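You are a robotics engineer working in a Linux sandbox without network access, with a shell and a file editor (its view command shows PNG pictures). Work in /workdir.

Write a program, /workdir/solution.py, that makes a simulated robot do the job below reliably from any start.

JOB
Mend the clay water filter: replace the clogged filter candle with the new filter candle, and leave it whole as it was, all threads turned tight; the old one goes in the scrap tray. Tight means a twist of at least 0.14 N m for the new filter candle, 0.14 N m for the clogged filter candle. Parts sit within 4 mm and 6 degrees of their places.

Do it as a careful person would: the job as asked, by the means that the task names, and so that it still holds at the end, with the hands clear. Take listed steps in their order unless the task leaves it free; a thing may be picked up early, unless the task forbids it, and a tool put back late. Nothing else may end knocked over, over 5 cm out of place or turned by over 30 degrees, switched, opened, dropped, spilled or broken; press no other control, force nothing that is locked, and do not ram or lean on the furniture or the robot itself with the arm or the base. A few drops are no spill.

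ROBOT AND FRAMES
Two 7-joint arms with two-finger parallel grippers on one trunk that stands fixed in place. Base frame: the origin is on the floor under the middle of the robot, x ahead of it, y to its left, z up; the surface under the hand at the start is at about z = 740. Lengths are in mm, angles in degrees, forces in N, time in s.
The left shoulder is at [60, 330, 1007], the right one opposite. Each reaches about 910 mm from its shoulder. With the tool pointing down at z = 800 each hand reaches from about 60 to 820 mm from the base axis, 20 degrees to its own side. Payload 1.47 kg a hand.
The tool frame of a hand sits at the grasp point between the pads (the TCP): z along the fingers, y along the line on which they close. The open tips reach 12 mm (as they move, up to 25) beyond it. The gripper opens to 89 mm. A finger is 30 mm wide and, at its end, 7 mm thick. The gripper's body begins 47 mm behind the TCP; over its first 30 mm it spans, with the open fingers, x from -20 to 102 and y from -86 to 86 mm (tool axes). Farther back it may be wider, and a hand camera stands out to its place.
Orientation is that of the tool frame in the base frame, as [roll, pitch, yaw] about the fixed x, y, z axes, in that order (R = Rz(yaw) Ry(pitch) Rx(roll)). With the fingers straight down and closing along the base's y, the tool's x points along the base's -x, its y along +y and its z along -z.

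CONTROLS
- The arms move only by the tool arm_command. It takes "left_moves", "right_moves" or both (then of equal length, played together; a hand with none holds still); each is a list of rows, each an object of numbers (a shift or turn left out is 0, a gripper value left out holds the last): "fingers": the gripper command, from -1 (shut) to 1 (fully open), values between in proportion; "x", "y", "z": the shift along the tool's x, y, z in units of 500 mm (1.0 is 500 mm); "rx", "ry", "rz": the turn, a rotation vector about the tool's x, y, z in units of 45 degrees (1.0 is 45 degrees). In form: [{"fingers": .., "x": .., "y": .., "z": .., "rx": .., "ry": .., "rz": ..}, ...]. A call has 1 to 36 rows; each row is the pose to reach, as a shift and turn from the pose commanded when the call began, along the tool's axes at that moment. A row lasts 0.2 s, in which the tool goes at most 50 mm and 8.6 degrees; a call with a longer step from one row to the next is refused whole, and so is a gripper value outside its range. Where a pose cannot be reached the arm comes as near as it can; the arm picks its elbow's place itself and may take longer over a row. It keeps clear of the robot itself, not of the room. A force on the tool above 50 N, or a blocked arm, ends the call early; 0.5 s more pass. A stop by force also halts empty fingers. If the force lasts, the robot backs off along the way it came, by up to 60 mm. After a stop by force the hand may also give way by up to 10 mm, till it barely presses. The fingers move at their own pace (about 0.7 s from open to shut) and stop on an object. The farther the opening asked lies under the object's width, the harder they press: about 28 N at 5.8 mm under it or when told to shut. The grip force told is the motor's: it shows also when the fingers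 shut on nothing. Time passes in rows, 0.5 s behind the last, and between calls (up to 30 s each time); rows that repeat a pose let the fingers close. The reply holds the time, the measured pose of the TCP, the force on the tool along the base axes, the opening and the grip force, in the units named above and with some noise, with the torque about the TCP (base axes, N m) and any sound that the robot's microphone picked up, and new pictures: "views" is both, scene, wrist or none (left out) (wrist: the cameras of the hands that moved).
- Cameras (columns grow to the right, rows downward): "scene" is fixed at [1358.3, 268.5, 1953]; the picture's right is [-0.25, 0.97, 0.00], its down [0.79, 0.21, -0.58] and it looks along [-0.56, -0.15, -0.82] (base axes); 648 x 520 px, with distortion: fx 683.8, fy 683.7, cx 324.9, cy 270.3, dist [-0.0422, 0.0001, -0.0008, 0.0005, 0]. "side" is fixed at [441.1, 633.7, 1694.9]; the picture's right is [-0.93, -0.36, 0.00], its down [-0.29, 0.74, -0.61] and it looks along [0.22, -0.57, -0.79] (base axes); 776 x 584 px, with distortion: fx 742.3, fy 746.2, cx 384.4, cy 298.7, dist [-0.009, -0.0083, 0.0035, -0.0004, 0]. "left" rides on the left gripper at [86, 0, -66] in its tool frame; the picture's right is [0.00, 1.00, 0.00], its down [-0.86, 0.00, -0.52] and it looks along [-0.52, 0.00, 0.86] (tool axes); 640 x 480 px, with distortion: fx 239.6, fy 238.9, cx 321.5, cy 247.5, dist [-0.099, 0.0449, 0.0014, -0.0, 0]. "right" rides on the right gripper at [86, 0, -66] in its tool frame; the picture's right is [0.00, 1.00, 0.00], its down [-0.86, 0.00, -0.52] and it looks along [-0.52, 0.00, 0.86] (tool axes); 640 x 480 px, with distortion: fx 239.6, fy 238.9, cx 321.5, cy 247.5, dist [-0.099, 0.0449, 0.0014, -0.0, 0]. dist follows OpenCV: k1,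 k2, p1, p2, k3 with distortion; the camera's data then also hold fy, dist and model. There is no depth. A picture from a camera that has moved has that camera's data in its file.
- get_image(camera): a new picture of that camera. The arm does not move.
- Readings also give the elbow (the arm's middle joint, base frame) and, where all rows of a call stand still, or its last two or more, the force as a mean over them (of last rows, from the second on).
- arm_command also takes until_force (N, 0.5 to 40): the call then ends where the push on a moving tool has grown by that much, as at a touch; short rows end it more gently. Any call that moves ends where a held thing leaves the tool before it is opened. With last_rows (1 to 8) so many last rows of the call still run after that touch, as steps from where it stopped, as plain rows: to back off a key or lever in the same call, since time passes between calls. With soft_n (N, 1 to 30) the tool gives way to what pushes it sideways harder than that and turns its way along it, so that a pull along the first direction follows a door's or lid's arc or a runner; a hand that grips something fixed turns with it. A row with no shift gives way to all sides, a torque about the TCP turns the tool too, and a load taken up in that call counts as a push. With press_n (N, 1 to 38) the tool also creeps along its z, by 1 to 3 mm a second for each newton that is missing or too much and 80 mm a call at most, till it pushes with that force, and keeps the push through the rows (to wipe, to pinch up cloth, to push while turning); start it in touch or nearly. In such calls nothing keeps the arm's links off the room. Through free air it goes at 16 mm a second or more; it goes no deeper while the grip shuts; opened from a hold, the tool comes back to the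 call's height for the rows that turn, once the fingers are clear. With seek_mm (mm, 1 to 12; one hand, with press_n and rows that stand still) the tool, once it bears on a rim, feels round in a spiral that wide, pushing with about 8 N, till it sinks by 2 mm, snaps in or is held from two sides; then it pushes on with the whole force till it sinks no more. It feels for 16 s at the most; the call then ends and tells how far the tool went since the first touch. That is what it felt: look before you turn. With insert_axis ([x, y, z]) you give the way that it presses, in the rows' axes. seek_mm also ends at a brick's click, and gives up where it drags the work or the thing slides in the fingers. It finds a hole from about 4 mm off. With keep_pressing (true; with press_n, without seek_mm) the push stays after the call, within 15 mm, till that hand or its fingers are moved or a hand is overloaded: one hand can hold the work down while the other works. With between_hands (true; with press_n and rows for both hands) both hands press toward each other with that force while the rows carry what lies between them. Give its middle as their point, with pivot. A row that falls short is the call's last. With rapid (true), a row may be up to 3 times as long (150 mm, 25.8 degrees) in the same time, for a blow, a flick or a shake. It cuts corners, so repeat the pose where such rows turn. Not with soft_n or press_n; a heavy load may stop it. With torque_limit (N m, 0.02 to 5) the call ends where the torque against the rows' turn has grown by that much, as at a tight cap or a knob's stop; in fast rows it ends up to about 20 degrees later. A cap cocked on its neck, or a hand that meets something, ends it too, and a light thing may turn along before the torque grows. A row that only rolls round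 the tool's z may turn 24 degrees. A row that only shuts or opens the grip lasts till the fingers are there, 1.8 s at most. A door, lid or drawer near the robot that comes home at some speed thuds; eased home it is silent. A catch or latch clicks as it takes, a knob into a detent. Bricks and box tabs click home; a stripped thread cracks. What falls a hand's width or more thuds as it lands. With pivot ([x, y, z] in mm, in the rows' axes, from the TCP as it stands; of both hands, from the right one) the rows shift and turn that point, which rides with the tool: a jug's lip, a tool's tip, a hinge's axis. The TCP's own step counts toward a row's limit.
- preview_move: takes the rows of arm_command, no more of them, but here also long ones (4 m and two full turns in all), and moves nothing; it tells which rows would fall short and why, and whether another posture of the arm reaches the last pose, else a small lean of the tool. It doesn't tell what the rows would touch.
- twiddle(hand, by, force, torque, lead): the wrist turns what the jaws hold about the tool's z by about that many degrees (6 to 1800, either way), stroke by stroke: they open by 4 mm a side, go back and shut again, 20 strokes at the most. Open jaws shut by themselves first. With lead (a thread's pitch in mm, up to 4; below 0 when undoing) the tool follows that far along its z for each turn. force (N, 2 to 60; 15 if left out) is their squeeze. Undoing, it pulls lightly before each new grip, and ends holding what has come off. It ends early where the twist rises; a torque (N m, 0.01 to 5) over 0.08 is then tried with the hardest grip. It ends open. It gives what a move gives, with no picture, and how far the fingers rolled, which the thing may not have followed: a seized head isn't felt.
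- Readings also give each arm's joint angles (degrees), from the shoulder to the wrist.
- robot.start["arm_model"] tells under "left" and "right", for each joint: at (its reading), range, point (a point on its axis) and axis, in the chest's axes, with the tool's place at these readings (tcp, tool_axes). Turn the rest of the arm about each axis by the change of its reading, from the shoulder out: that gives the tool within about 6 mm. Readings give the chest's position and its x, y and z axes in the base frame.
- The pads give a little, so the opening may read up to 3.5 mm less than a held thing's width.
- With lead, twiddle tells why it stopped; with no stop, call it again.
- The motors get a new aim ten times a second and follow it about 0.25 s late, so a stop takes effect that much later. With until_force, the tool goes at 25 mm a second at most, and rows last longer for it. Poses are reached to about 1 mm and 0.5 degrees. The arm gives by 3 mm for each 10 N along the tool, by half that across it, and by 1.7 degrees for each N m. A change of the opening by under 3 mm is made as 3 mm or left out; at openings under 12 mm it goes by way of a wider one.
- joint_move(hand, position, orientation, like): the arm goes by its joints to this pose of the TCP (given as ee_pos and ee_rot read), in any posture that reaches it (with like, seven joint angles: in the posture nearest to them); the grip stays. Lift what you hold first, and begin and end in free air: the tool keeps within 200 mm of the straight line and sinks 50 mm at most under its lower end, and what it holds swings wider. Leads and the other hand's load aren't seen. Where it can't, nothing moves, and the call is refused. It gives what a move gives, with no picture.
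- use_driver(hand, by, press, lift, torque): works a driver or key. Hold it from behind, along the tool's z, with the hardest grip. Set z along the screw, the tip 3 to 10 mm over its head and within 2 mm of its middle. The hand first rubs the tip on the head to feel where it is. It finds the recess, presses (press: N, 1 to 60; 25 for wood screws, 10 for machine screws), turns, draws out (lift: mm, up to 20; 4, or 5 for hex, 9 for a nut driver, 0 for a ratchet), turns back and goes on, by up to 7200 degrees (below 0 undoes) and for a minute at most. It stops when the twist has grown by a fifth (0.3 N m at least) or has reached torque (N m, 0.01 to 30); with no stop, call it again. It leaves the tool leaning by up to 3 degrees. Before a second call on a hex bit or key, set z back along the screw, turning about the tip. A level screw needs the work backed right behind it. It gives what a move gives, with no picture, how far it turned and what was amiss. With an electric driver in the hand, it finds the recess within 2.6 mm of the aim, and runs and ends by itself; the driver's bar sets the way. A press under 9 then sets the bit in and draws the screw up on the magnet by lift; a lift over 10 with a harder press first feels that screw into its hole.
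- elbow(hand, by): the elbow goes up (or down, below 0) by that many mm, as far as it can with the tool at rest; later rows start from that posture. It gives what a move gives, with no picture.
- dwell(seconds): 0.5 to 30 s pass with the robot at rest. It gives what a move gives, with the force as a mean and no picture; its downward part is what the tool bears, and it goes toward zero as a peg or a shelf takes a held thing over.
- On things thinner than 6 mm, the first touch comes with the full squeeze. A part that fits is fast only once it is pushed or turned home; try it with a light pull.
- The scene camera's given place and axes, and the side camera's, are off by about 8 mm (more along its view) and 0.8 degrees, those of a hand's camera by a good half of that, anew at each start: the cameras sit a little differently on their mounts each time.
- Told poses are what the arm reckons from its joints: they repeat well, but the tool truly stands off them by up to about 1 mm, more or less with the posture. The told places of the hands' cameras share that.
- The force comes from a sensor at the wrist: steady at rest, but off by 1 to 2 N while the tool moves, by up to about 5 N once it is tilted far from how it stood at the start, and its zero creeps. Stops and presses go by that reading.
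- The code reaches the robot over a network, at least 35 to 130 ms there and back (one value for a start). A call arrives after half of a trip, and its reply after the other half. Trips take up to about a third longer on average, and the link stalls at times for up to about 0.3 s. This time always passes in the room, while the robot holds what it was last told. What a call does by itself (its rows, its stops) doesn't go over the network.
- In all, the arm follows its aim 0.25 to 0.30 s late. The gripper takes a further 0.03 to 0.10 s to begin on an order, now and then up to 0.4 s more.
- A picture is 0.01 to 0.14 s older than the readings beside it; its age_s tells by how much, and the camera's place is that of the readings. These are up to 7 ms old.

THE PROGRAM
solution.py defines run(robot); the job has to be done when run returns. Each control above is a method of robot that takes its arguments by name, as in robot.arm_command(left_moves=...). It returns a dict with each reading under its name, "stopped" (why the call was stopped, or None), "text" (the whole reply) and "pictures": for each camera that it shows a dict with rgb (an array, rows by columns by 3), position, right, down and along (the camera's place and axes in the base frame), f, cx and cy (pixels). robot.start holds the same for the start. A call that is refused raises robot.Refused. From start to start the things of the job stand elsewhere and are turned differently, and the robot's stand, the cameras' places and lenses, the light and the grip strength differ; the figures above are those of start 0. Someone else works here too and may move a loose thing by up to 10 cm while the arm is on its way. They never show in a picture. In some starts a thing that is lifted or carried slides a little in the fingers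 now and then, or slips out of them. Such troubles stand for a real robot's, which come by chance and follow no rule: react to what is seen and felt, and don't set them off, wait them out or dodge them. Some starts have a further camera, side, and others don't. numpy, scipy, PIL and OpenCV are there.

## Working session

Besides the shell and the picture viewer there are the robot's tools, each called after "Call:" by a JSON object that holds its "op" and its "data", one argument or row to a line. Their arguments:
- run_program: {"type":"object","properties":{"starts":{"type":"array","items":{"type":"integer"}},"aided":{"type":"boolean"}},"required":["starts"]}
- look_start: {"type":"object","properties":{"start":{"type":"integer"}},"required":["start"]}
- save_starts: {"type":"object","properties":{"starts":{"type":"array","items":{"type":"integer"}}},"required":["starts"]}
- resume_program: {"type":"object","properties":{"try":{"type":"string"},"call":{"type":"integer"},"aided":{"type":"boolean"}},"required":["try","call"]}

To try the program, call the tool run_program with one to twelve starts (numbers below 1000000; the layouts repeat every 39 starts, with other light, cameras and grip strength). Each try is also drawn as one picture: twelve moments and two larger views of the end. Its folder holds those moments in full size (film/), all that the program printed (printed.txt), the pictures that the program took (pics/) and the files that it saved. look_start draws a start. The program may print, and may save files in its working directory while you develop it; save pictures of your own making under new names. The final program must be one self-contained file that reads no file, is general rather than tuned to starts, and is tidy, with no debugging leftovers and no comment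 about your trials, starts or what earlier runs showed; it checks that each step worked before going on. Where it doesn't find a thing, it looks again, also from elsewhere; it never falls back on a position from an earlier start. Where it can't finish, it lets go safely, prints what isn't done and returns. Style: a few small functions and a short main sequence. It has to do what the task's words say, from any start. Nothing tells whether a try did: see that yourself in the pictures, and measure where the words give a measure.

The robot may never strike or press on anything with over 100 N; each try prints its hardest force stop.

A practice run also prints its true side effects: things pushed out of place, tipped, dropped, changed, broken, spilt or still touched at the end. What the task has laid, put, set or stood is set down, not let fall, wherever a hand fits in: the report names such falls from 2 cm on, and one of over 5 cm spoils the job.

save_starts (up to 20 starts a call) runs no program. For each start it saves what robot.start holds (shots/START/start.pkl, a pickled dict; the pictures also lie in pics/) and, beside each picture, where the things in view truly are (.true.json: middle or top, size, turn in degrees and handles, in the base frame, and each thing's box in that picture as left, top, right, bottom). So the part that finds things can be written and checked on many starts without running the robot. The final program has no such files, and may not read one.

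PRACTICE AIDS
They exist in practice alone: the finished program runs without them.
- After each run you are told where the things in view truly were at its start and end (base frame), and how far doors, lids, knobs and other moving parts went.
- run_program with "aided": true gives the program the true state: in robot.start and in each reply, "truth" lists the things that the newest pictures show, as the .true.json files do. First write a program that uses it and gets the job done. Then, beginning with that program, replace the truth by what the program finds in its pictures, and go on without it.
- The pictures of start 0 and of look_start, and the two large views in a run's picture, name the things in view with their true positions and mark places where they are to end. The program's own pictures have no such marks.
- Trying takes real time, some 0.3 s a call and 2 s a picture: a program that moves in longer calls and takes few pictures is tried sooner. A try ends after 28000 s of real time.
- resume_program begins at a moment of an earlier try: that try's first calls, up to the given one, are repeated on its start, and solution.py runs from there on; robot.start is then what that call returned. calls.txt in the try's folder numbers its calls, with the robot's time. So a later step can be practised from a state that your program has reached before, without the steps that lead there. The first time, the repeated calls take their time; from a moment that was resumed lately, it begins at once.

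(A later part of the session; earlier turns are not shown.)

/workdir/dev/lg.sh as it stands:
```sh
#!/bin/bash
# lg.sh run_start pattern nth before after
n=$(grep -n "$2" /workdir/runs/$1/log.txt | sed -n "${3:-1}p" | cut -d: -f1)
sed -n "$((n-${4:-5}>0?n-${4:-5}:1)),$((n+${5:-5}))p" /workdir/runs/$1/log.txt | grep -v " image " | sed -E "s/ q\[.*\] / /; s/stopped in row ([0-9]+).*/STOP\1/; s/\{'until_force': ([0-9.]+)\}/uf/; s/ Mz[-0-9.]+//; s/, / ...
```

Call:
{"op": "run_program", "data": {
  "starts": [27,28,29,30,31,32,33,34,35,36,37,38],
  "aided": true
}}

```text
start 27: the program ran to its end; ended at 88 s after 62 calls; force stops 0; side effects: none; picture: runs/014_start27/film.png
truly, at the start (base frame, mm): clay lid middle [630.0, -50.0, 903.0], turned -90.0 degrees; new filter candle middle [667.0, -247.0, 766.0], turned -10.0 degrees; scrap top [515.0, 170.0, 744.0], turned -90.0 degrees; scrap tray middle [515.0, 170.0, 754.0], turned -90.0 degrees; candle block middle [520.0, -240.0, 749.0], turned -90.0 degrees; upper filter jar middle [630.0, -50.0, 808.0], turned -90.0 degrees
truly, at the end (base frame, mm): filter sieve middle [630.0, -50.0, 878.0], turned -90.0 degrees; clay lid middle [675.0, 135.0, 830.0], turned -108.0 degrees; new filter candle middle [667.0, -247.0, 766.0], turned -10.0 degrees; scrap top [514.0, 170.0, 744.0], turned -90.0 degrees; candle block middle [520.0, -240.0, 749.0], turned -90.0 degrees; scrap tray middle [514.0, 170.0, 754.0], turned -90.0 degrees
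Setback: the lid slipped out of the fingers.
Setback: the lid does not stay in sight.
Setback: the lid does not stay in sight.
Setback: the lid does not stay in sight.
Not done: take off the lid, take out the sieve, scrap the clogged candle, screw in the new candle, put back the sieve, put back the lid.
['lid d189 z830 t43']

start 28: the program ran to its end; ended at 491 s after 274 calls; force stops 0; side effects: none; picture: runs/014_start28/film.png
truly, at the start (base frame, mm): clay lid middle [630.0, 100.0, 903.0], turned -90.0 degrees; new filter candle middle [549.0, -155.0, 766.0], turned 4.0 degrees; scrap top [515.0, 320.0, 744.0], turned -90.0 degrees; scrap tray middle [515.0, 320.0, 754.0], turned -90.0 degrees; candle block middle [520.0, -90.0, 749.0], turned -90.0 degrees; upper filter jar middle [630.0, 100.0, 808.0], turned -90.0 degrees
truly, at the end (base frame, mm): clay lid middle [631.0, 100.0, 903.0], turned -88.0 degrees; new filter candle middle [630.0, 101.0, 809.0], turned -49.0 degrees; clogged filter candle middle [514.0, 322.0, 770.0], turned 2.0 degrees; scrap top [515.0, 320.0, 744.0], turned -90.0 degrees; scrap tray middle [515.0, 320.0, 754.0], turned -90.0 degrees; candle block middle [520.0, -90.0, 749.0], turned -90.0 degrees; upper filter jar middle [630.0, 101.0, 808.0], turned -90.0 degrees
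Setback: the lid slipped out of the fingers.
Setback: the clogged candle slipped out of the fingers.
Setback: the clogged candle is not in the tray.
Setback: the new candle slipped out of the fingers.
Setback: the sieve slipped out of the fingers.
The filter is mended.
['clo d34 z821 t0', 'new d0 z818 t0', 'sie d233 z757 t0']

start 29: the program ran to its end; ended at 432 s after 250 calls; force stops 0; side effects: none; picture: runs/014_start29/film.png
truly, at the start (base frame, mm): clay lid middle [580.0, 50.0, 903.0], turned -90.0 degrees; new filter candle middle [423.0, -32.0, 766.0], turned -116.0 degrees; scrap top [465.0, 270.0, 744.0], turned -90.0 degrees; candle block middle [470.0, -140.0, 749.0], turned -90.0 degrees; upper filter jar middle [580.0, 50.0, 808.0], turned -90.0 degrees; scrap tray middle [465.0, 270.0, 754.0], turned -90.0 degrees
truly, at the end (base frame, mm): clay lid middle [580.0, 51.0, 903.0], turned -90.0 degrees; new filter candle middle [580.0, 51.0, 809.0], turned -67.0 degrees; clogged filter candle middle [467.0, 276.0, 770.0], turned -31.0 degrees; scrap top [465.0, 270.0, 744.0], turned -90.0 degrees; scrap tray middle [465.0, 270.0, 754.0], turned -90.0 degrees; candle block middle [470.0, -140.0, 749.0], turned -90.0 degrees; upper filter jar middle [580.0, 51.0, 808.0], turned -90.0 degrees
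Setback: the sieve slipped out of the fingers.
Setback: the new candle slipped out of the fingers.
Setback: the new candle slipped out of the fingers.
The filter is mended.
['sie d198 z757 t0', 'new d185 z766 t91', 'new d1 z818 t0']

start 30: the program ran to its end; ended at 499 s after 265 calls; force stops 0; side effects: none; picture: runs/014_start30/film.png
truly, at the start (base frame, mm): clay lid middle [580.0, 0.0, 903.0], turned -90.0 degrees; new filter candle middle [404.0, -243.0, 766.0], turned -33.0 degrees; scrap top [465.0, 220.0, 744.0], turned -90.0 degrees; candle block middle [470.0, -190.0, 749.0], turned -90.0 degrees; scrap tray middle [465.0, 220.0, 754.0], turned -90.0 degrees; upper filter jar middle [580.0, 0.0, 808.0], turned -90.0 degrees
truly, at the end (base frame, mm): clay lid middle [580.0, 0.0, 903.0], turned -80.0 degrees; new filter candle middle [579.0, 0.0, 809.0], turned 108.0 degrees; clogged filter candle middle [467.0, 225.0, 770.0], turned -29.0 degrees; scrap top [465.0, 220.0, 744.0], turned -90.0 degrees; scrap tray middle [465.0, 220.0, 754.0], turned -90.0 degrees; candle block middle [470.0, -190.0, 749.0], turned -90.0 degrees
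Setback: the lid slipped out of the fingers.
Setback: the sieve slipped out of the fingers.
Setback: the sieve is nowhere to be seen.
Setback: the clogged candle slipped out of the fingers.
Setback: the lid slipped out of the fingers.
The filter is mended.
['lid d50 z911 t0', 'clo d2 z818 t0', 'lid d336 z789 t9']

start 31: the program ran to its end; ended at 487 s after 270 calls; force stops 0; side effects: fl candle was dropped, not set down; fl sieve was dropped, not set down; fl candle worn was dropped, not set down; picture: runs/014_start31/film.png
truly, at the start (base frame, mm): clay lid middle [580.0, 0.0, 903.0], turned -90.0 degrees; new filter candle middle [587.0, -220.0, 766.0], turned -128.0 degrees; scrap top [465.0, 220.0, 744.0], turned -90.0 degrees; candle block middle [470.0, -190.0, 749.0], turned -90.0 degrees; upper filter jar middle [580.0, 0.0, 808.0], turned -90.0 degrees; scrap tray middle [465.0, 220.0, 754.0], turned -90.0 degrees
truly, at the end (base frame, mm): clay lid middle [580.0, 2.0, 903.0], turned -94.0 degrees; new filter candle middle [579.0, 1.0, 809.0], turned -8.0 degrees; clogged filter candle middle [457.0, 221.0, 770.0], turned 149.0 degrees; scrap top [465.0, 220.0, 744.0], turned -90.0 degrees; scrap tray middle [465.0, 220.0, 754.0], turned -90.0 degrees; candle block middle [470.0, -190.0, 749.0], turned -90.0 degrees
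Setback: the clogged candle slipped out of the fingers.
Setback: the new candle slipped out of the fingers.
Setback: the sieve slipped out of the fingers.
Setback: the lid slipped out of the fingers.
The filter is mended.
['clo d55 z821 t0', 'new d1 z818 t0', 'sie d360 z774 t12', 'lid d268 z775 t0']

start 32: the program ran to its end; ended at 80 s after 49 calls; force stops 0; side effects: none; picture: runs/014_start32/film.png
truly, at the start (base frame, mm): clay lid middle [630.0, 50.0, 903.0], turned -90.0 degrees; new filter candle middle [670.0, -139.0, 766.0], turned 43.0 degrees; scrap top [515.0, 270.0, 744.0], turned -90.0 degrees; candle block middle [520.0, -140.0, 749.0], turned -90.0 degrees; scrap tray middle [515.0, 270.0, 754.0], turned -90.0 degrees; upper filter jar middle [630.0, 50.0, 808.0], turned -90.0 degrees
truly, at the end (base frame, mm): filter sieve middle [630.0, 50.0, 878.0], turned -90.0 degrees; clay lid middle [653.0, 340.0, 778.0], turned 76.0 degrees; new filter candle middle [670.0, -139.0, 766.0], turned 43.0 degrees; scrap top [514.0, 271.0, 744.0], turned -90.0 degrees; scrap tray middle [514.0, 271.0, 754.0], turned -90.0 degrees; candle block middle [520.0, -140.0, 749.0], turned -90.0 degrees
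Setback: the lid slipped out of the fingers.
Setback: the fingers missed the lid.
Setback: the fingers missed the lid.
Setback: the fingers missed the lid.
Not done: take off the lid, take out the sieve, scrap the clogged candle, screw in the new candle, put back the sieve, put back the lid.
['lid d290 z778 t147']

start 33: the program ran to its end; ended at 611 s after 336 calls; force stops 0; side effects: none; picture: runs/014_start33/film.png
truly, at the start (base frame, mm): clay lid middle [680.0, -50.0, 903.0], turned -90.0 degrees; new filter candle middle [712.0, -253.0, 766.0], turned -155.0 degrees; scrap top [565.0, 170.0, 744.0], turned -90.0 degrees; scrap tray middle [565.0, 170.0, 754.0], turned -90.0 degrees; candle block middle [570.0, -240.0, 749.0], turned -90.0 degrees
truly, at the end (base frame, mm): clay lid middle [680.0, -51.0, 903.0], turned -91.0 degrees; new filter candle middle [680.0, -50.0, 809.0], turned -161.0 degrees; clogged filter candle middle [562.0, 168.0, 770.0], turned 148.0 degrees; scrap top [565.0, 170.0, 744.0], turned -90.0 degrees; candle block middle [570.0, -239.0, 749.0], turned -90.0 degrees; scrap tray middle [565.0, 170.0, 754.0], turned -90.0 degrees
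Setback: the lid slipped out of the fingers.
Setback: the lid slipped out of the fingers.
Setback: the clogged candle slipped out of the fingers.
Setback: the new candle slipped out of the fingers.
Setback: the lid slipped out of the fingers.
The filter is mended.
['lid d1 z903 t0', 'clo d1 z818 t0', 'new d34 z797 t91', 'lid d381 z775 t0']

start 34: the program ran to its end; ended at 527 s after 274 calls; force stops 0; side effects: none; picture: runs/014_start34/film.png
truly, at the start (base frame, mm): clay lid middle [630.0, -50.0, 903.0], turned -90.0 degrees; new filter candle middle [458.0, -249.0, 766.0], turned -92.0 degrees; scrap top [515.0, 170.0, 744.0], turned -90.0 degrees; candle block middle [563.0, -276.0, 749.0], turned -99.0 degrees; scrap tray middle [515.0, 170.0, 754.0], turned -90.0 degrees; upper filter jar middle [630.0, -50.0, 808.0], turned -90.0 degrees
truly, at the end (base frame, mm): clay lid middle [631.0, -50.0, 903.0], turned -90.0 degrees; new filter candle middle [630.0, -50.0, 809.0], turned 70.0 degrees; clogged filter candle middle [513.0, 168.0, 770.0], turned 147.0 degrees; scrap top [515.0, 170.0, 744.0], turned -90.0 degrees; candle block middle [563.0, -276.0, 749.0], turned -99.0 degrees; scrap tray middle [515.0, 170.0, 754.0], turned -90.0 degrees
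Setback: the clogged candle slipped out of the fingers.
Setback: the new candle slipped out of the fingers.
Setback: the new candle slipped out of the fingers.
Setback: the lid slipped out of the fingers.
The filter is mended.
['clo d2 z818 t0', 'new d269 z766 t91', 'new d1 z818 t0', 'lid d485 z775 t0']

start 35: the program ran to its end; ended at 401 s after 222 calls; force stops 0; side effects: none; picture: runs/014_start35/film.png
truly, at the start (base frame, mm): clay lid middle [680.0, -100.0, 903.0], turned -90.0 degrees; new filter candle middle [729.0, -347.0, 766.0], turned 50.0 degrees; scrap top [565.0, 120.0, 744.0], turned -90.0 degrees; scrap tray middle [565.0, 120.0, 754.0], turned -90.0 degrees
truly, at the end (base frame, mm): clay lid middle [678.0, -100.0, 903.0], turned -89.0 degrees; new filter candle middle [679.0, -100.0, 809.0], turned 96.0 degrees; clogged filter candle middle [560.0, 129.0, 770.0], turned -27.0 degrees; scrap top [565.0, 118.0, 744.0], turned -90.0 degrees; candle block middle [570.0, -290.0, 749.0], turned -90.0 degrees; scrap tray middle [565.0, 118.0, 754.0], turned -90.0 degrees
Setback: the lid slipped out of the fingers.
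The filter is mended.
['lid d530 z775 t0']

start 36: the program ran to its end; ended at 518 s after 286 calls; force stops 0; side effects: none; picture: runs/014_start36/film.png
truly, at the start (base frame, mm): clay lid middle [680.0, -100.0, 903.0], turned -90.0 degrees; new filter candle middle [513.0, -154.0, 766.0], turned 176.0 degrees; scrap top [565.0, 120.0, 744.0], turned -90.0 degrees; scrap tray middle [565.0, 120.0, 754.0], turned -90.0 degrees; upper filter jar middle [680.0, -100.0, 808.0], turned -90.0 degrees
truly, at the end (base frame, mm): clay lid middle [679.0, -100.0, 903.0], turned -95.0 degrees; new filter candle middle [680.0, -99.0, 809.0], turned -84.0 degrees; clogged filter candle middle [566.0, 132.0, 770.0], turned 127.0 degrees; scrap top [565.0, 120.0, 744.0], turned -90.0 degrees; candle block middle [570.0, -290.0, 749.0], turned -90.0 degrees; scrap tray middle [565.0, 120.0, 754.0], turned -90.0 degrees
Setback: the lid slipped out of the fingers.
Setback: the clogged candle slipped out of the fingers.
Setback: the new candle slipped out of the fingers.
Setback: the sieve slipped out of the fingers.
Setback: the lid slipped out of the fingers.
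The filter is mended.
['lid d2 z903 t0', 'clo d2 z818 t0', 'new d2 z818 t0', 'sie d579 z757 t0', 'lid d411 z775 t0']

start 37: the program ran to its end; ended at 466 s after 265 calls; force stops 0; side effects: none; picture: runs/014_start37/film.png
truly, at the start (base frame, mm): clay lid middle [580.0, 50.0, 903.0], turned -90.0 degrees; new filter candle middle [503.0, -136.0, 795.0], turned 10.0 degrees; scrap top [465.0, 270.0, 744.0], turned -90.0 degrees; scrap tray middle [465.0, 270.0, 754.0], turned -90.0 degrees; candle block middle [551.0, -138.0, 749.0], turned -108.0 degrees; upper filter jar middle [580.0, 50.0, 808.0], turned -90.0 degrees
truly, at the end (base frame, mm): clay lid middle [581.0, 51.0, 903.0], turned -119.0 degrees; new filter candle middle [579.0, 51.0, 809.0], turned -172.0 degrees; clogged filter candle middle [458.0, 277.0, 770.0], turned -162.0 degrees; scrap top [461.0, 275.0, 744.0], turned -88.0 degrees; scrap tray middle [461.0, 275.0, 754.0], turned -88.0 degrees; candle block middle [551.0, -138.0, 749.0], turned -108.0 degrees; upper filter jar middle [579.0, 51.0, 808.0], turned -90.0 degrees
Setback: the lid slipped out of the fingers.
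Setback: the sieve slipped out of the fingers.
Setback: the clogged candle slipped out of the fingers.
Setback: the sieve slipped out of the fingers.
Setback: the lid slipped out of the fingers.
Setback: the lid slipped out of the fingers.
Setback: the lid slipped out of the fingers.
The filter is mended.
['lid d232 z792 t12', 'sie d2 z878 t0', 'clo d1 z818 t0', 'sie d433 z757 t0', 'lid d245 z775 t0', 'lid d227 z775 t0']

start 38: the program ran to its end; ended at 452 s after 260 calls; force stops 0; side effects: none; picture: runs/014_start38/film.png
truly, at the start (base frame, mm): clay lid middle [630.0, 0.0, 903.0], turned -90.0 degrees; new filter candle middle [461.0, -117.0, 766.0], turned 4.0 degrees; scrap top [515.0, 220.0, 744.0], turned -90.0 degrees; candle block middle [520.0, -190.0, 749.0], turned -90.0 degrees; upper filter jar middle [630.0, 0.0, 808.0], turned -90.0 degrees; scrap tray middle [515.0, 220.0, 754.0], turned -90.0 degrees
truly, at the end (base frame, mm): clay lid middle [630.0, -1.0, 903.0], turned -90.0 degrees; new filter candle middle [629.0, 0.0, 809.0], turned 47.0 degrees; clogged filter candle middle [513.0, 213.0, 770.0], turned -179.0 degrees; scrap top [515.0, 220.0, 744.0], turned -90.0 degrees; scrap tray middle [515.0, 220.0, 754.0], turned -90.0 degrees; candle block middle [520.0, -190.0, 749.0], turned -90.0 degrees
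Setback: the clogged candle slipped out of the fingers.
Setback: the new candle slipped out of the fingers.
Setback: the sieve slipped out of the fingers.
Setback: the lid slipped out of the fingers.
The filter is mended.
['clo d2 z818 t0', 'new d208 z766 t91', 'sie d307 z757 t0', 'lid d526 z775 t0']
```

```bash
cd /workdir/runs; L=../dev/lg.sh; grep -E "^(<|!|> (take|put|scrap|fit|screw|stand))" 014_start31/log.txt | cut -c1-60 | sed -E 's/(\.[0-9])[0-9]+/\1/' | tr '\n' ';'; echo; echo == 27; grep -E "spot lid|^#.* l n" 014_start27/log.txt | sed -E 's/ F\[.*//; s/True \[.*\] \[(.*\] ax)/[\1/' | cut -c1-130 | sed -n 8,26p; cat 014_start31/calls.txt | head -5; ls 014_start31
```

```text
> take_off lid;> take lid;> put_aside;< touch_down -0.7;> take_off sieve;> take sieve;> put_aside;< touch_down -0.9;> scrap_old;> take clogged candle;< thread_holds True;< thread_holds True;< thread_holds True;< thread_holds True;< thread_holds False;! DROP clogged candle;! SETBACK scrap_old the clogged candle slipped out of the fi;> scrap_old;! LANDED clo d55 z821 t0;> take clogged candle;< touch_down -0.4;> fit_new;> take new candle;> stand_in_block;< touch_down 2.2;> take new candle;> screw_in;! DROP new candle;! SETBACK screw_in the new candle slipped out of the fingers;> fit_new;! LANDED new d1 z818 t0;> take new candle;< thread_holds False;> screw_in;< touch_down 1.5;< thread_holds True;< tighten 770.6;< screw_in 1070.9;> put_back sieve;> take sieve;! DROP sieve;! SETBACK put_back the sieve slipped out of the fingers;> put_back sieve;! LANDED sie d360 z774 t12;> take sieve;< touch_down -0.3;> put_back lid;> take lid;! DROP lid;! SETBACK put_back the lid slipped out of the fingers;> put_back lid;! LANDED lid d268 z775 t0;> take lid;< touch_down 0.5;
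== 27
#12 [25] l n7 {'until_force': 11} p[626.7 -47.7 961.8] r[180.0 -6.2 -33.5]
#14 [27] l n7  p[603.4 186.0 991.5] r[179.6 -6.1 -33.8]
#15 [28] l n3  p[601.1 190.2 1031.4] r[179.9 -6.3 -33.6]
#16 [30] l n1  p[600.6 190.3 1031.1] r[179.9 -6.2 -33.6]
#17 [31] l n5  p[596.4 192.7 1086.9] r[179.9 -6.2 -33.6]
   spot lid [675.5 133.7 825.7] ax[0.121, 0.658, 0.743] yaw -7.6 T[675.0, 135.0, 830.0] y-108.0 t43
#19 [35] l n9  p[675.8 133.6 954.9] r[-179.8 0.0 -17.5]
   spot lid [675.2 134.4 828.1] ax[0.135, 0.654, 0.744] yaw -1.3 T[675.0, 135.0, 830.0] y-108.0 t43
#22 [38] l n11  p[660.4 194.8 897.4] r[138.2 -8.3 8.9]
   spot lid [693.1 129.9 825.0] ax[0.367, 0.624, 0.69] yaw 0.7 T[675.0, 135.0, 830.0] y-108.0 t43
#25 [41] l n7  p[701.8 186.4 898.4] r[144.3 10.3 10.5]
   spot lid [674.5 133.4 828.3] ax[0.138, 0.668, 0.731] yaw 16.2 T[675.0, 135.0, 830.0] y-108.0 t43
#28 [45] l n9  p[660.5 197.7 894.3] r[135.7 -13.0 3.5]
   spot lid [693.6 129.9 825.2] ax[0.369, 0.622, 0.69] yaw 0.6 T[675.0, 135.0, 830.0] y-108.0 t43
#31 [48] l n9  p[702.1 186.1 898.7] r[144.4 10.2 10.5]
   spot lid [674.5 132.8 828.7] ax[0.14, 0.666, 0.733] yaw 5.9 T[675.0, 135.0, 830.0] y-108.0 t43
#33 [52] l n11  p[674.5 133.3 958.9] r[179.8 0.0 -18.1]
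   spot lid [674.8 134.3 828.0] ax[0.132, 0.654, 0.745] yaw -1.1 T[675.0, 135.0, 830.0] y-108.0 t43
#36 [56] l n11  p[659.7 194.4 896.5] r[138.4 -8.4 9.5]
1 0.4 s get_image
2 0.5 s get_image
3 6.8 s arm_command
4 8.6 s arm_command
5 14.4 s arm_command
calls.txt
film
film.png
log.txt
pics
printed.txt
solution.py
```

```bash
cd /workdir/dev; ls; cat build.sh; wc -l p1_vision.py p2_motion.py p3_job.py; cat p1_vision.py
```

```text
base.py
build.sh
ch1.py
ch2.py
ds.py
e1.py
ed.py
fing.py
geo.py
lg.sh
list.py
m1.png
m2.png
mock.py
mont.py
p1_old.py
p1_vision.py
p2_motion.py
p3_job.py
ref.npy
sol.py
t1.py
t10.py
t11.py
t12.py
t13.py
t14.py
t15.py
t16.py
t17.py
t18.py
t19.py
t2.py
t20.py
t21.py
t22.py
t23.py
t24.py
t25.py
t26.py
t3.py
t4.py
t5.py
t6.py
t7.py
t8.py
t9.py
tail.py
v1
x1.py
x2.py
x3.py
x4.py
z.png
z2.png
#!/bin/bash
cd /workdir/dev
cat p1_vision.py p2_motion.py p3_job.py > sol.py
if [ "$1" = final ]; then cp sol.py ../solution.py; else cat sol.py tail.py $1 > ../solution.py; fi
python3 -m py_compile ../solution.py && wc -l sol.py
  345 p1_vision.py
  312 p2_motion.py
  416 p3_job.py
 1073 total
"""Replace the filter candle of a clay water filter.

Lengths are in mm, angles in degrees, forces in N. A pose is a 4 x 4 matrix in the base frame.
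"""
from contextlib import suppress
from itertools import product

import numpy as np
from scipy.ndimage import distance_transform_edt, gaussian_filter1d, map_coordinates, median_filter
from scipy.spatial.transform import Rotation

TABLE = 740.0
BENCH = np.stack(np.meshgrid(np.arange(250.0, 950, 10), np.arange(-750.0, 800, 10), [TABLE], indexing="ij"), -1)[:, :, 0]
BLOCK_TOP, CANDLE_SEAT, SIEVE_SEAT, LID_SEAT = 18, 32, 121, 128  # heights above the bench
THREAD = 9  # how far a candle sinks as it is screwed in
TIGHT = 0.2  # N m
STROKE = 300  # the turn that the wrist makes in one grip
OPEN, CANDLE_GAP = 89.0, 66.0  # openings of the fingers
SLANTS = {90: 0, 20: 0, 10: 3, 45: 4, 70: 5, 110: 5, 135: 12, 0: 12, 160: 15, 180: 15, -20: 15}  # see slant: costs
SAG = 10  # extra room for a load, which may slide in the fingers
REACH = 640  # from the shoulder to the wrist, with the arm almost stretched


# ---------------------------------------------------------------- geometry

def pose(place=(0, 0, 0), axes=np.eye(3)):
    result = np.eye(4)
    result[:3, :3], result[:3, 3] = axes, place
    return result


def turn(axes, *angles):
    """Rotation about the moving axes that are named, one after the other."""
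    return Rotation.from_euler(axes.upper(), angles if len(angles) > 1 else angles[0], degrees=True).as_matrix()


def apply(frame, points):
    return np.asarray(points, float) @ frame[:3, :3].T + frame[:3, 3]


def nudge(frame, step):
    """The frame shifted along and turned about its own axes by six numbers."""
    return frame @ pose(step[:3], Rotation.from_rotvec(step[3:], degrees=True).as_matrix())


def raised(frame, height):
    return pose((0, 0, height)) @ frame


def backed(tool, distance):
    return tool @ pose((0, 0, -distance))


def down(yaw, tilt=0.0):
    """The axes of a hand that points down with its camera toward yaw; tilt swings the fingers that way."""
    return turn("zxy", yaw, 180, tilt)


def offset(start, goal):
    """The six numbers that nudge start to goal."""
    change = inverse(start) @ goal
    return np.concatenate([change[:3, 3], Rotation.from_matrix(change[:3, :3]).as_rotvec(degrees=True)])


def glide(start, goal, pace=40.0, spin=0.0):
    """Evenly spaced poses from start to goal, which turn by spin about the vertical on the way."""
    shift, rest = (goal - start)[:3, 3], offset(pose(axes=turn("z", spin)) @ start, goal) * (0, 0, 0, 1, 1, 1)
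    count = int(max(length(shift) / pace, np.hypot(spin, length(rest)) / 7.5)) + 1
    return [pose(start[:3, 3] + share * shift, turn("z", share * spin) @ nudge(start, share * rest)[:3, :3])
            for share in np.linspace(0, 1, count + 1)[1:]]


def heading(vector):
    return float(np.degrees(np.arctan2(vector[1], vector[0])))


def wrap(angle):
    return (angle + 180) % 360 - 180


def length(vector):
    return np.linalg.norm(vector, axis=-1)


inverse = np.linalg.inv


# ---------------------------------------------------------------- pictures

class Shot:
    """A picture, the pose of its camera, and the hand that may hide a part of it."""

    def __init__(self, picture, camera=None, tool=None, gap=0.0, load=None):
        self.picture, self.tool, self.gap, self.load = picture, tool, gap, load
        axes = np.column_stack([picture[key] for key in ("right", "down", "along")])
        self.camera = pose(picture["position"], axes) if camera is None else camera
        rgb = np.asarray(picture["rgb"], np.float32) + 4
        red, green, blue = np.moveaxis(np.log(rgb), 2, 0)
        r, b = red - green, blue - green
        self.channels = {  # each rises by about 1 from the bench's wood to the thing
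            "clay": (rgb[..., 0] - rgb[..., 1]) / 40,
            "green": (rgb[..., 1] - rgb[..., [0, 2]].max(-1)) / 45,
            "blue": (b - r) / 0.8, "unblue": (r - b) / 0.8,
            "white": rgb[..., 2] / 80,
            "ochre": (-b - 1.2 * abs(r - 0.3)) / 0.5,
            "pine": (green - 2 * b - 1.5 * abs(r - 0.1)) / 0.4,
            "dark": -rgb.mean(axis=2) / 80,
            "r": r, "b": b, "light": green}

    def pixels(self, points):
        local = apply(inverse(self.camera), points)
        depth = np.maximum(local[..., 2], 1.0)
        x, y = np.clip(local[..., 0] / depth, -3, 3), np.clip(local[..., 1] / depth, -3, 3)
        k1, k2, p1, p2, k3 = self.picture.get("dist", np.zeros(5))
        rr = x * x + y * y
        scale = 1 + rr * (k1 + rr * (k2 + rr * k3))
        u = x * scale + 2 * p1 * x * y + p2 * (rr + 2 * x * x)
        v = y * scale + p1 * (rr + 2 * y * y) + 2 * p2 * x * y
        f = self.picture["f"]
        return np.stack([self.picture["cx"] + f * u, self.picture["cy"] + self.picture.get("fy", f) * v], -1)

    def shows(self, points):
        """Which points are in the picture and not behind the camera's own gripper or its load."""
        rows, columns = self.channels["r"].shape
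        pixels = self.pixels(points)
        seen = ((pixels > 3) & (pixels < [columns - 4, rows - 4])).all(-1)
        if self.tool is not None:
            eye = apply(inverse(self.tool), self.camera[:3, 3])
            rays = apply(inverse(self.tool), points) - eye
            for x in (-16, 0, 16):
                share = (x - eye[0]) / np.minimum(rays[..., 0], -1e-6)
                y, z = abs(eye[1] + share * rays[..., 1]), eye[2] + share * rays[..., 2]
                finger = (z < tip_reach(self.gap) + 2) & (y > self.gap / 2 - 2) & (y < self.gap / 2 + 12 + np.maximum(-15 - z, 0) * 2)
                seen &= ~((share < 1) & (finger | (z < -40)))
            for distance in range(60, 200, 20) if self.load else ():
                seen &= self.load.distance(apply(self.tool, eye + rays * (distance / length(rays))[..., None])) > 2
        return seen

    def sample(self, channel, pixels):
        return map_coordinates(self.channels[channel], [pixels[..., 1], pixels[..., 0]], order=1, mode="nearest")

    def plan(self, channel, xs, ys, z):
        """The channel on a level grid at height z, NaN where that is hidden."""
        points = np.stack(np.broadcast_arrays(xs[:, None], ys[None, :], z), -1)
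        return np.where(self.shows(points), self.sample(channel, self.pixels(points)), np.nan)


def tip_reach(gap):
    """How far the finger tips reach beyond the TCP at this opening."""
    return 25.0 - 13.5 * (gap / 89.0) ** 2.4


# ---------------------------------------------------------------- outlines
# An outline function takes the eye's place in the thing's own frame and lists its edges:
# (a chain of points, a point on the side where the channel is higher, the channel).

def arc(radius, z, middle=0.0, half=180.0, count=48):
    angles = np.radians(np.linspace(middle - half, middle + half, count + 1))
    return np.column_stack([radius * np.cos(angles), radius * np.sin(angles), np.full(count + 1, z)])


def line(start, end, count):
    return np.linspace(start, end, count + 1)


def box_edges(half_x, half_y, corner, z, channel):
    sides = [line((s * half_x, corner - half_y, z), (s * half_x, half_y - corner, z), 8) for s in (-1, 1)]
    sides += [line((corner - half_x, s * half_y, z), (half_x - corner, s * half_y, z), 8) for s in (-1, 1)]
    return [(side, (0, 0, z), channel) for side in sides]


def end_arc(eye, radius, z, near, count):
    """The part of a cylinder's end circle that faces the eye (near) or faces away from it."""
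    half = np.degrees(np.arccos(min(radius / max(length(eye[:2]), 1e-6), 1)))
    if near:
        return arc(radius, z, heading(eye), max(half - 12, 10), count)
    return arc(radius, z, heading(eye) + 180, 168 - half, count)


def cylinder_edges(eye, radius, low, high, top, channel, count):
    """Both flanks of a cylinder from low to high, and the rim (radius, z) of its upper end."""
    half = np.degrees(np.arccos(min(radius / max(length(eye[:2]), 1e-6), 1)))
    inner = (0, 0, (low + high) / 2)
    flanks = zip(arc(radius, low, heading(eye), half, 1), arc(radius, high, heading(eye), half, 1))
    return [(line(a, b, count), inner, channel) for a, b in flanks] + [
        (end_arc(eye, *top, eye[2] < top[1], count), (0, 0, low), channel)]


def candle_outline(eye, channel="white"):
    """Origin under the middle of the blue base, z up along the body."""
    return cylinder_edges(eye, 25, 16, 76, (23.4, 83), channel, 10) + [
        (end_arc(eye, 25 if eye[2] > 10 else 27, 10, True, 8), (0, 0, 60), "unblue"),
        (end_arc(eye, 27, 0, eye[2] > 0, 8), (0, 0, 60), "blue")]


def old_candle_outline(eye):
    return candle_outline(eye, "ochre")


def lid_outline(eye):
    return [(arc(104.5, 12.3), (0, 0, 12), "clay")]


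def is_lid(frame, shot):
    """The jar's rim has the lid's outline, but no clay across it."""
    face, rim = (np.median(shot.sample("clay", shot.pixels(apply(frame, arc(radius, 15))))) for radius in (55, 99))
    return face > 0.6 * rim


def jar_outline(eye):
    return [(arc(102.4, 136), (0, 0, 136), "clay")]


def filter_outline(eye):
    """The closed filter as seen aslant from afar."""
    return cylinder_edges(eye, 103, 60, 140, (104, 144), "clay", 16) + [(end_arc(eye, 90, 28, True, 16), (0, 0, 100), "clay")]


def sieve_outline(eye):
    return [(arc(73.5, 4), (0, 0, 4), "white")] + cylinder_edges(eye, 12, 24, 32, (11.5, 34.5), "dark", 4)


def block_outline(eye):
    return box_edges(40, 40, 2, 18, "pine") + [(arc(7.5, 18, count=12), (0, 0, 18), "dark")]


def tray_outline(eye):
    rim, foot = box_edges(80, 60, 15, 28, "green"), box_edges(80, 60, 15, 1, "green")
    facing = eye[0] < -80, eye[0] > 80, eye[1] < -60, eye[1] > 60
    return [low if near else high for high, low, near in zip(rim, foot, facing)]


FINGER_EDGES = [((-15.2, 44.7, 7.5), (-15.3, 44.7, -19.6), 14), ((-12.2, 44.7, 11.4), (11.8, 44.7, 11.6), 10),
                ((14.7, 47.2, 11.1), (14.7, 50.9, 11.2), 4), ((15.3, 51.7, 7.8), (15.3, 51.7, -1.3), 6),
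                ((7.6, 58.3, -2.1), (7.9, 58.2, -22.2), 12), ((7.8, 68.0, -37.4), (7.9, 74.9, -44.7), 10)]
CAMERA_PLACE = np.array([86.0, 0, -66.0])


def fingers_outline(eye):
    """The open fingers in the tool's axes, with the origin at the hand camera."""
    return [(line(a, b, count) * (1, side, 1) - CAMERA_PLACE,
             ((5, side * 48, -12) if a[2] > -30 else (5, side * 60, -40)) - CAMERA_PLACE, "dark")
            for side in (-1, 1) for a, b, count in FINGER_EDGES]


# ---------------------------------------------------------------- finding things

def trace(outline, frame, shot, reach):
    """The outline's visible points, each with the pixel, normal and strength of the edge near it, and a weight."""
    steps = np.arange(-reach - 2, reach + 2.1, 0.5)
    found = []
    for chain, inner, channel in outline(apply(inverse(frame), shot.camera[:3, 3])):
        points = (chain[1:] + chain[:-1]) / 2
        points *= np.where(np.ptp(length(chain[:, :2])) < 1e-6, [length(chain[0, :2]) / length(points[0, :2])] * 2 + [1], 1)
        middle = shot.pixels(apply(frame, points))
        normal = np.diff(shot.pixels(apply(frame, chain)), axis=0)[:, ::-1] * (1, -1)
        span = np.maximum(length(normal), 1e-9)
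        normal /= span[:, None]
        normal *= np.sign(((middle - shot.pixels(apply(frame, inner))) * normal).sum(1))[:, None]
        profile = shot.sample(channel, middle[:, None] + steps[:, None] * normal[:, None])
        fall = -gaussian_filter1d(profile, 2.0, order=1, mode="nearest") * 7
        peak = 4 + np.argmax((fall * (1 - 0.4 * (steps / reach) ** 2))[:, 4:-4], axis=1)
        before, at, after = (fall[np.arange(len(peak)), peak + k] for k in (-1, 0, 1))
        offset = steps[peak] + np.clip(0.25 * (after - before) / np.maximum(2 * at - before - after, 1e-6), -0.5, 0.5)
        marks = np.column_stack([points, middle + offset[:, None] * normal, normal, at, np.minimum(span / 8, 1)])
        found.append(marks[shot.shows(apply(frame, points))])
    return np.vstack(found)


def fit(outline, guess, shot, slack, about=None, reach=8):
    """Pull the outline onto the picture's edges; slack tells how far it may shift and turn in the frame about.

    Returns the pose and the share of the visible outline that lies on a clear edge.
    """
    def moved(step):
        return nudge(about, step * slack) @ inverse(about) @ guess

    def errors(step):
        return ((shot.pixels(apply(moved(step), marks[:, :3])) - marks[:, 3:5]) * marks[:, 5:7]).sum(1)

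    about = pose(guess[:3, 3]) if about is None else about
    slack, step = np.array(slack, float), np.zeros(6)
    for width in np.geomspace(reach, 2.5, 5):
        marks = trace(outline, moved(step), shot, width)
        weights = marks[:, 8] / max(marks[:, 8].mean(), 1e-9) if len(marks) else marks[:, 8]
        clear = (marks[:, 7] > 0.25) * weights
        for _ in range(4):
            error = errors(step)
            slope = np.column_stack([(errors(step + 0.01 * unit) - error) / 0.01 for unit in np.eye(6)])
            weighted = slope.T * clear / (1 + (error / (0.3 * width)) ** 2) ** 2 * (2.5 / width) ** 2
            step -= np.linalg.solve(weighted @ slope + np.eye(6), weighted @ error + step)
    tolerance = np.maximum(1.3, 0.7 * shot.picture["f"] / length(apply(moved(step), marks[:, :3]) - shot.camera[:3, 3]))
    return moved(step), (clear * (abs(errors(step)) < tolerance)).sum() / max(len(clear), 30)


def search(outline, frames, shot, half, count=4, cell=3.0):
    """The likeliest poses among these frames, shifted over the bench by up to half (in x, in y)."""
    size = np.round(np.array(half) / cell).astype(int)
    margin = int(125 / cell)
    xs, ys = (frames[0][i, 3] + cell * np.arange(-size[i] - margin, size[i] + margin + 1) for i in (0, 1))
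    plans, scores = {}, []

    def view(channel, point):
        key = channel, 3.0 * round(point[2] / 3)
        if key not in plans:
            plans[key] = shot.plan(channel, xs, ys, key[1])
        i, j = margin + np.round((point[:2] - frames[0][:2, 3]) / cell).astype(int)
        return plans[key][i:i + 2 * size[0] + 1, j:j + 2 * size[1] + 1]

    for frame in frames:
        votes = []
        for chain, inner, channel in outline(apply(inverse(frame), shot.camera[:3, 3])):
            for point in chain[1::2]:
                inward = (inner - point) * 5 / length(inner - point)
                votes.append(view(channel, apply(frame, point + inward)) - view(channel, apply(frame, point - inward)))
        scores.append(np.nan_to_num(np.clip(votes, -0.5, 0.8), nan=0.1).mean(0))
    scores, best = np.array(scores), []
    for _ in range(count):
        k, i, j = np.unravel_index(np.argmax(scores), scores.shape)
        best.append(pose([*(np.array([i, j]) - size) * cell, 0]) @ frames[k])
        scores[:, max(i - 4, 0):i + 5, max(j - 4, 0):j + 5] = -1
    return best


def likeliest(outline, frames, shot, shifts):
    """Each frame moved by the shift at which the picture steps most clearly across the outline, the clearest first."""
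    rated = []
    for frame in frames:
        votes = []
        for chain, inner, channel in outline(apply(inverse(frame), shot.camera[:3, 3])):
            for point in chain[1::2]:
                inward = (inner - point) * 4 / length(inner - point)
                inside, outside = (shot.pixels(apply(frame, point + side * inward) + shifts) for side in (1, -1))
                votes.append(shot.sample(channel, inside) - shot.sample(channel, outside))
        scores = np.clip(votes, -0.5, 0.6).mean(0)
        rated.append((scores.max(), pose(shifts[np.argmax(scores)]) @ frame))
    return [frame for _, frame in sorted(rated, key=lambda pair: -pair[0])]


def camera_mount(picture, tool):
    """The hand camera's true pose in the tool frame, from where the open fingers show in its picture."""
    shot, told = Shot(picture), tool @ pose(CAMERA_PLACE)
    guess, = likeliest(fingers_outline, [told], shot, np.array(list(product(np.arange(-18, 19, 1.5), repeat=3))))
    seen, share = fit(fingers_outline, guess, shot, (4, 4, 4, 0.3, 0.3, 0.3), reach=6)
    return inverse(tool) @ (told @ inverse(seen) if share > 0.5 else np.eye(4)) @ shot.camera
```

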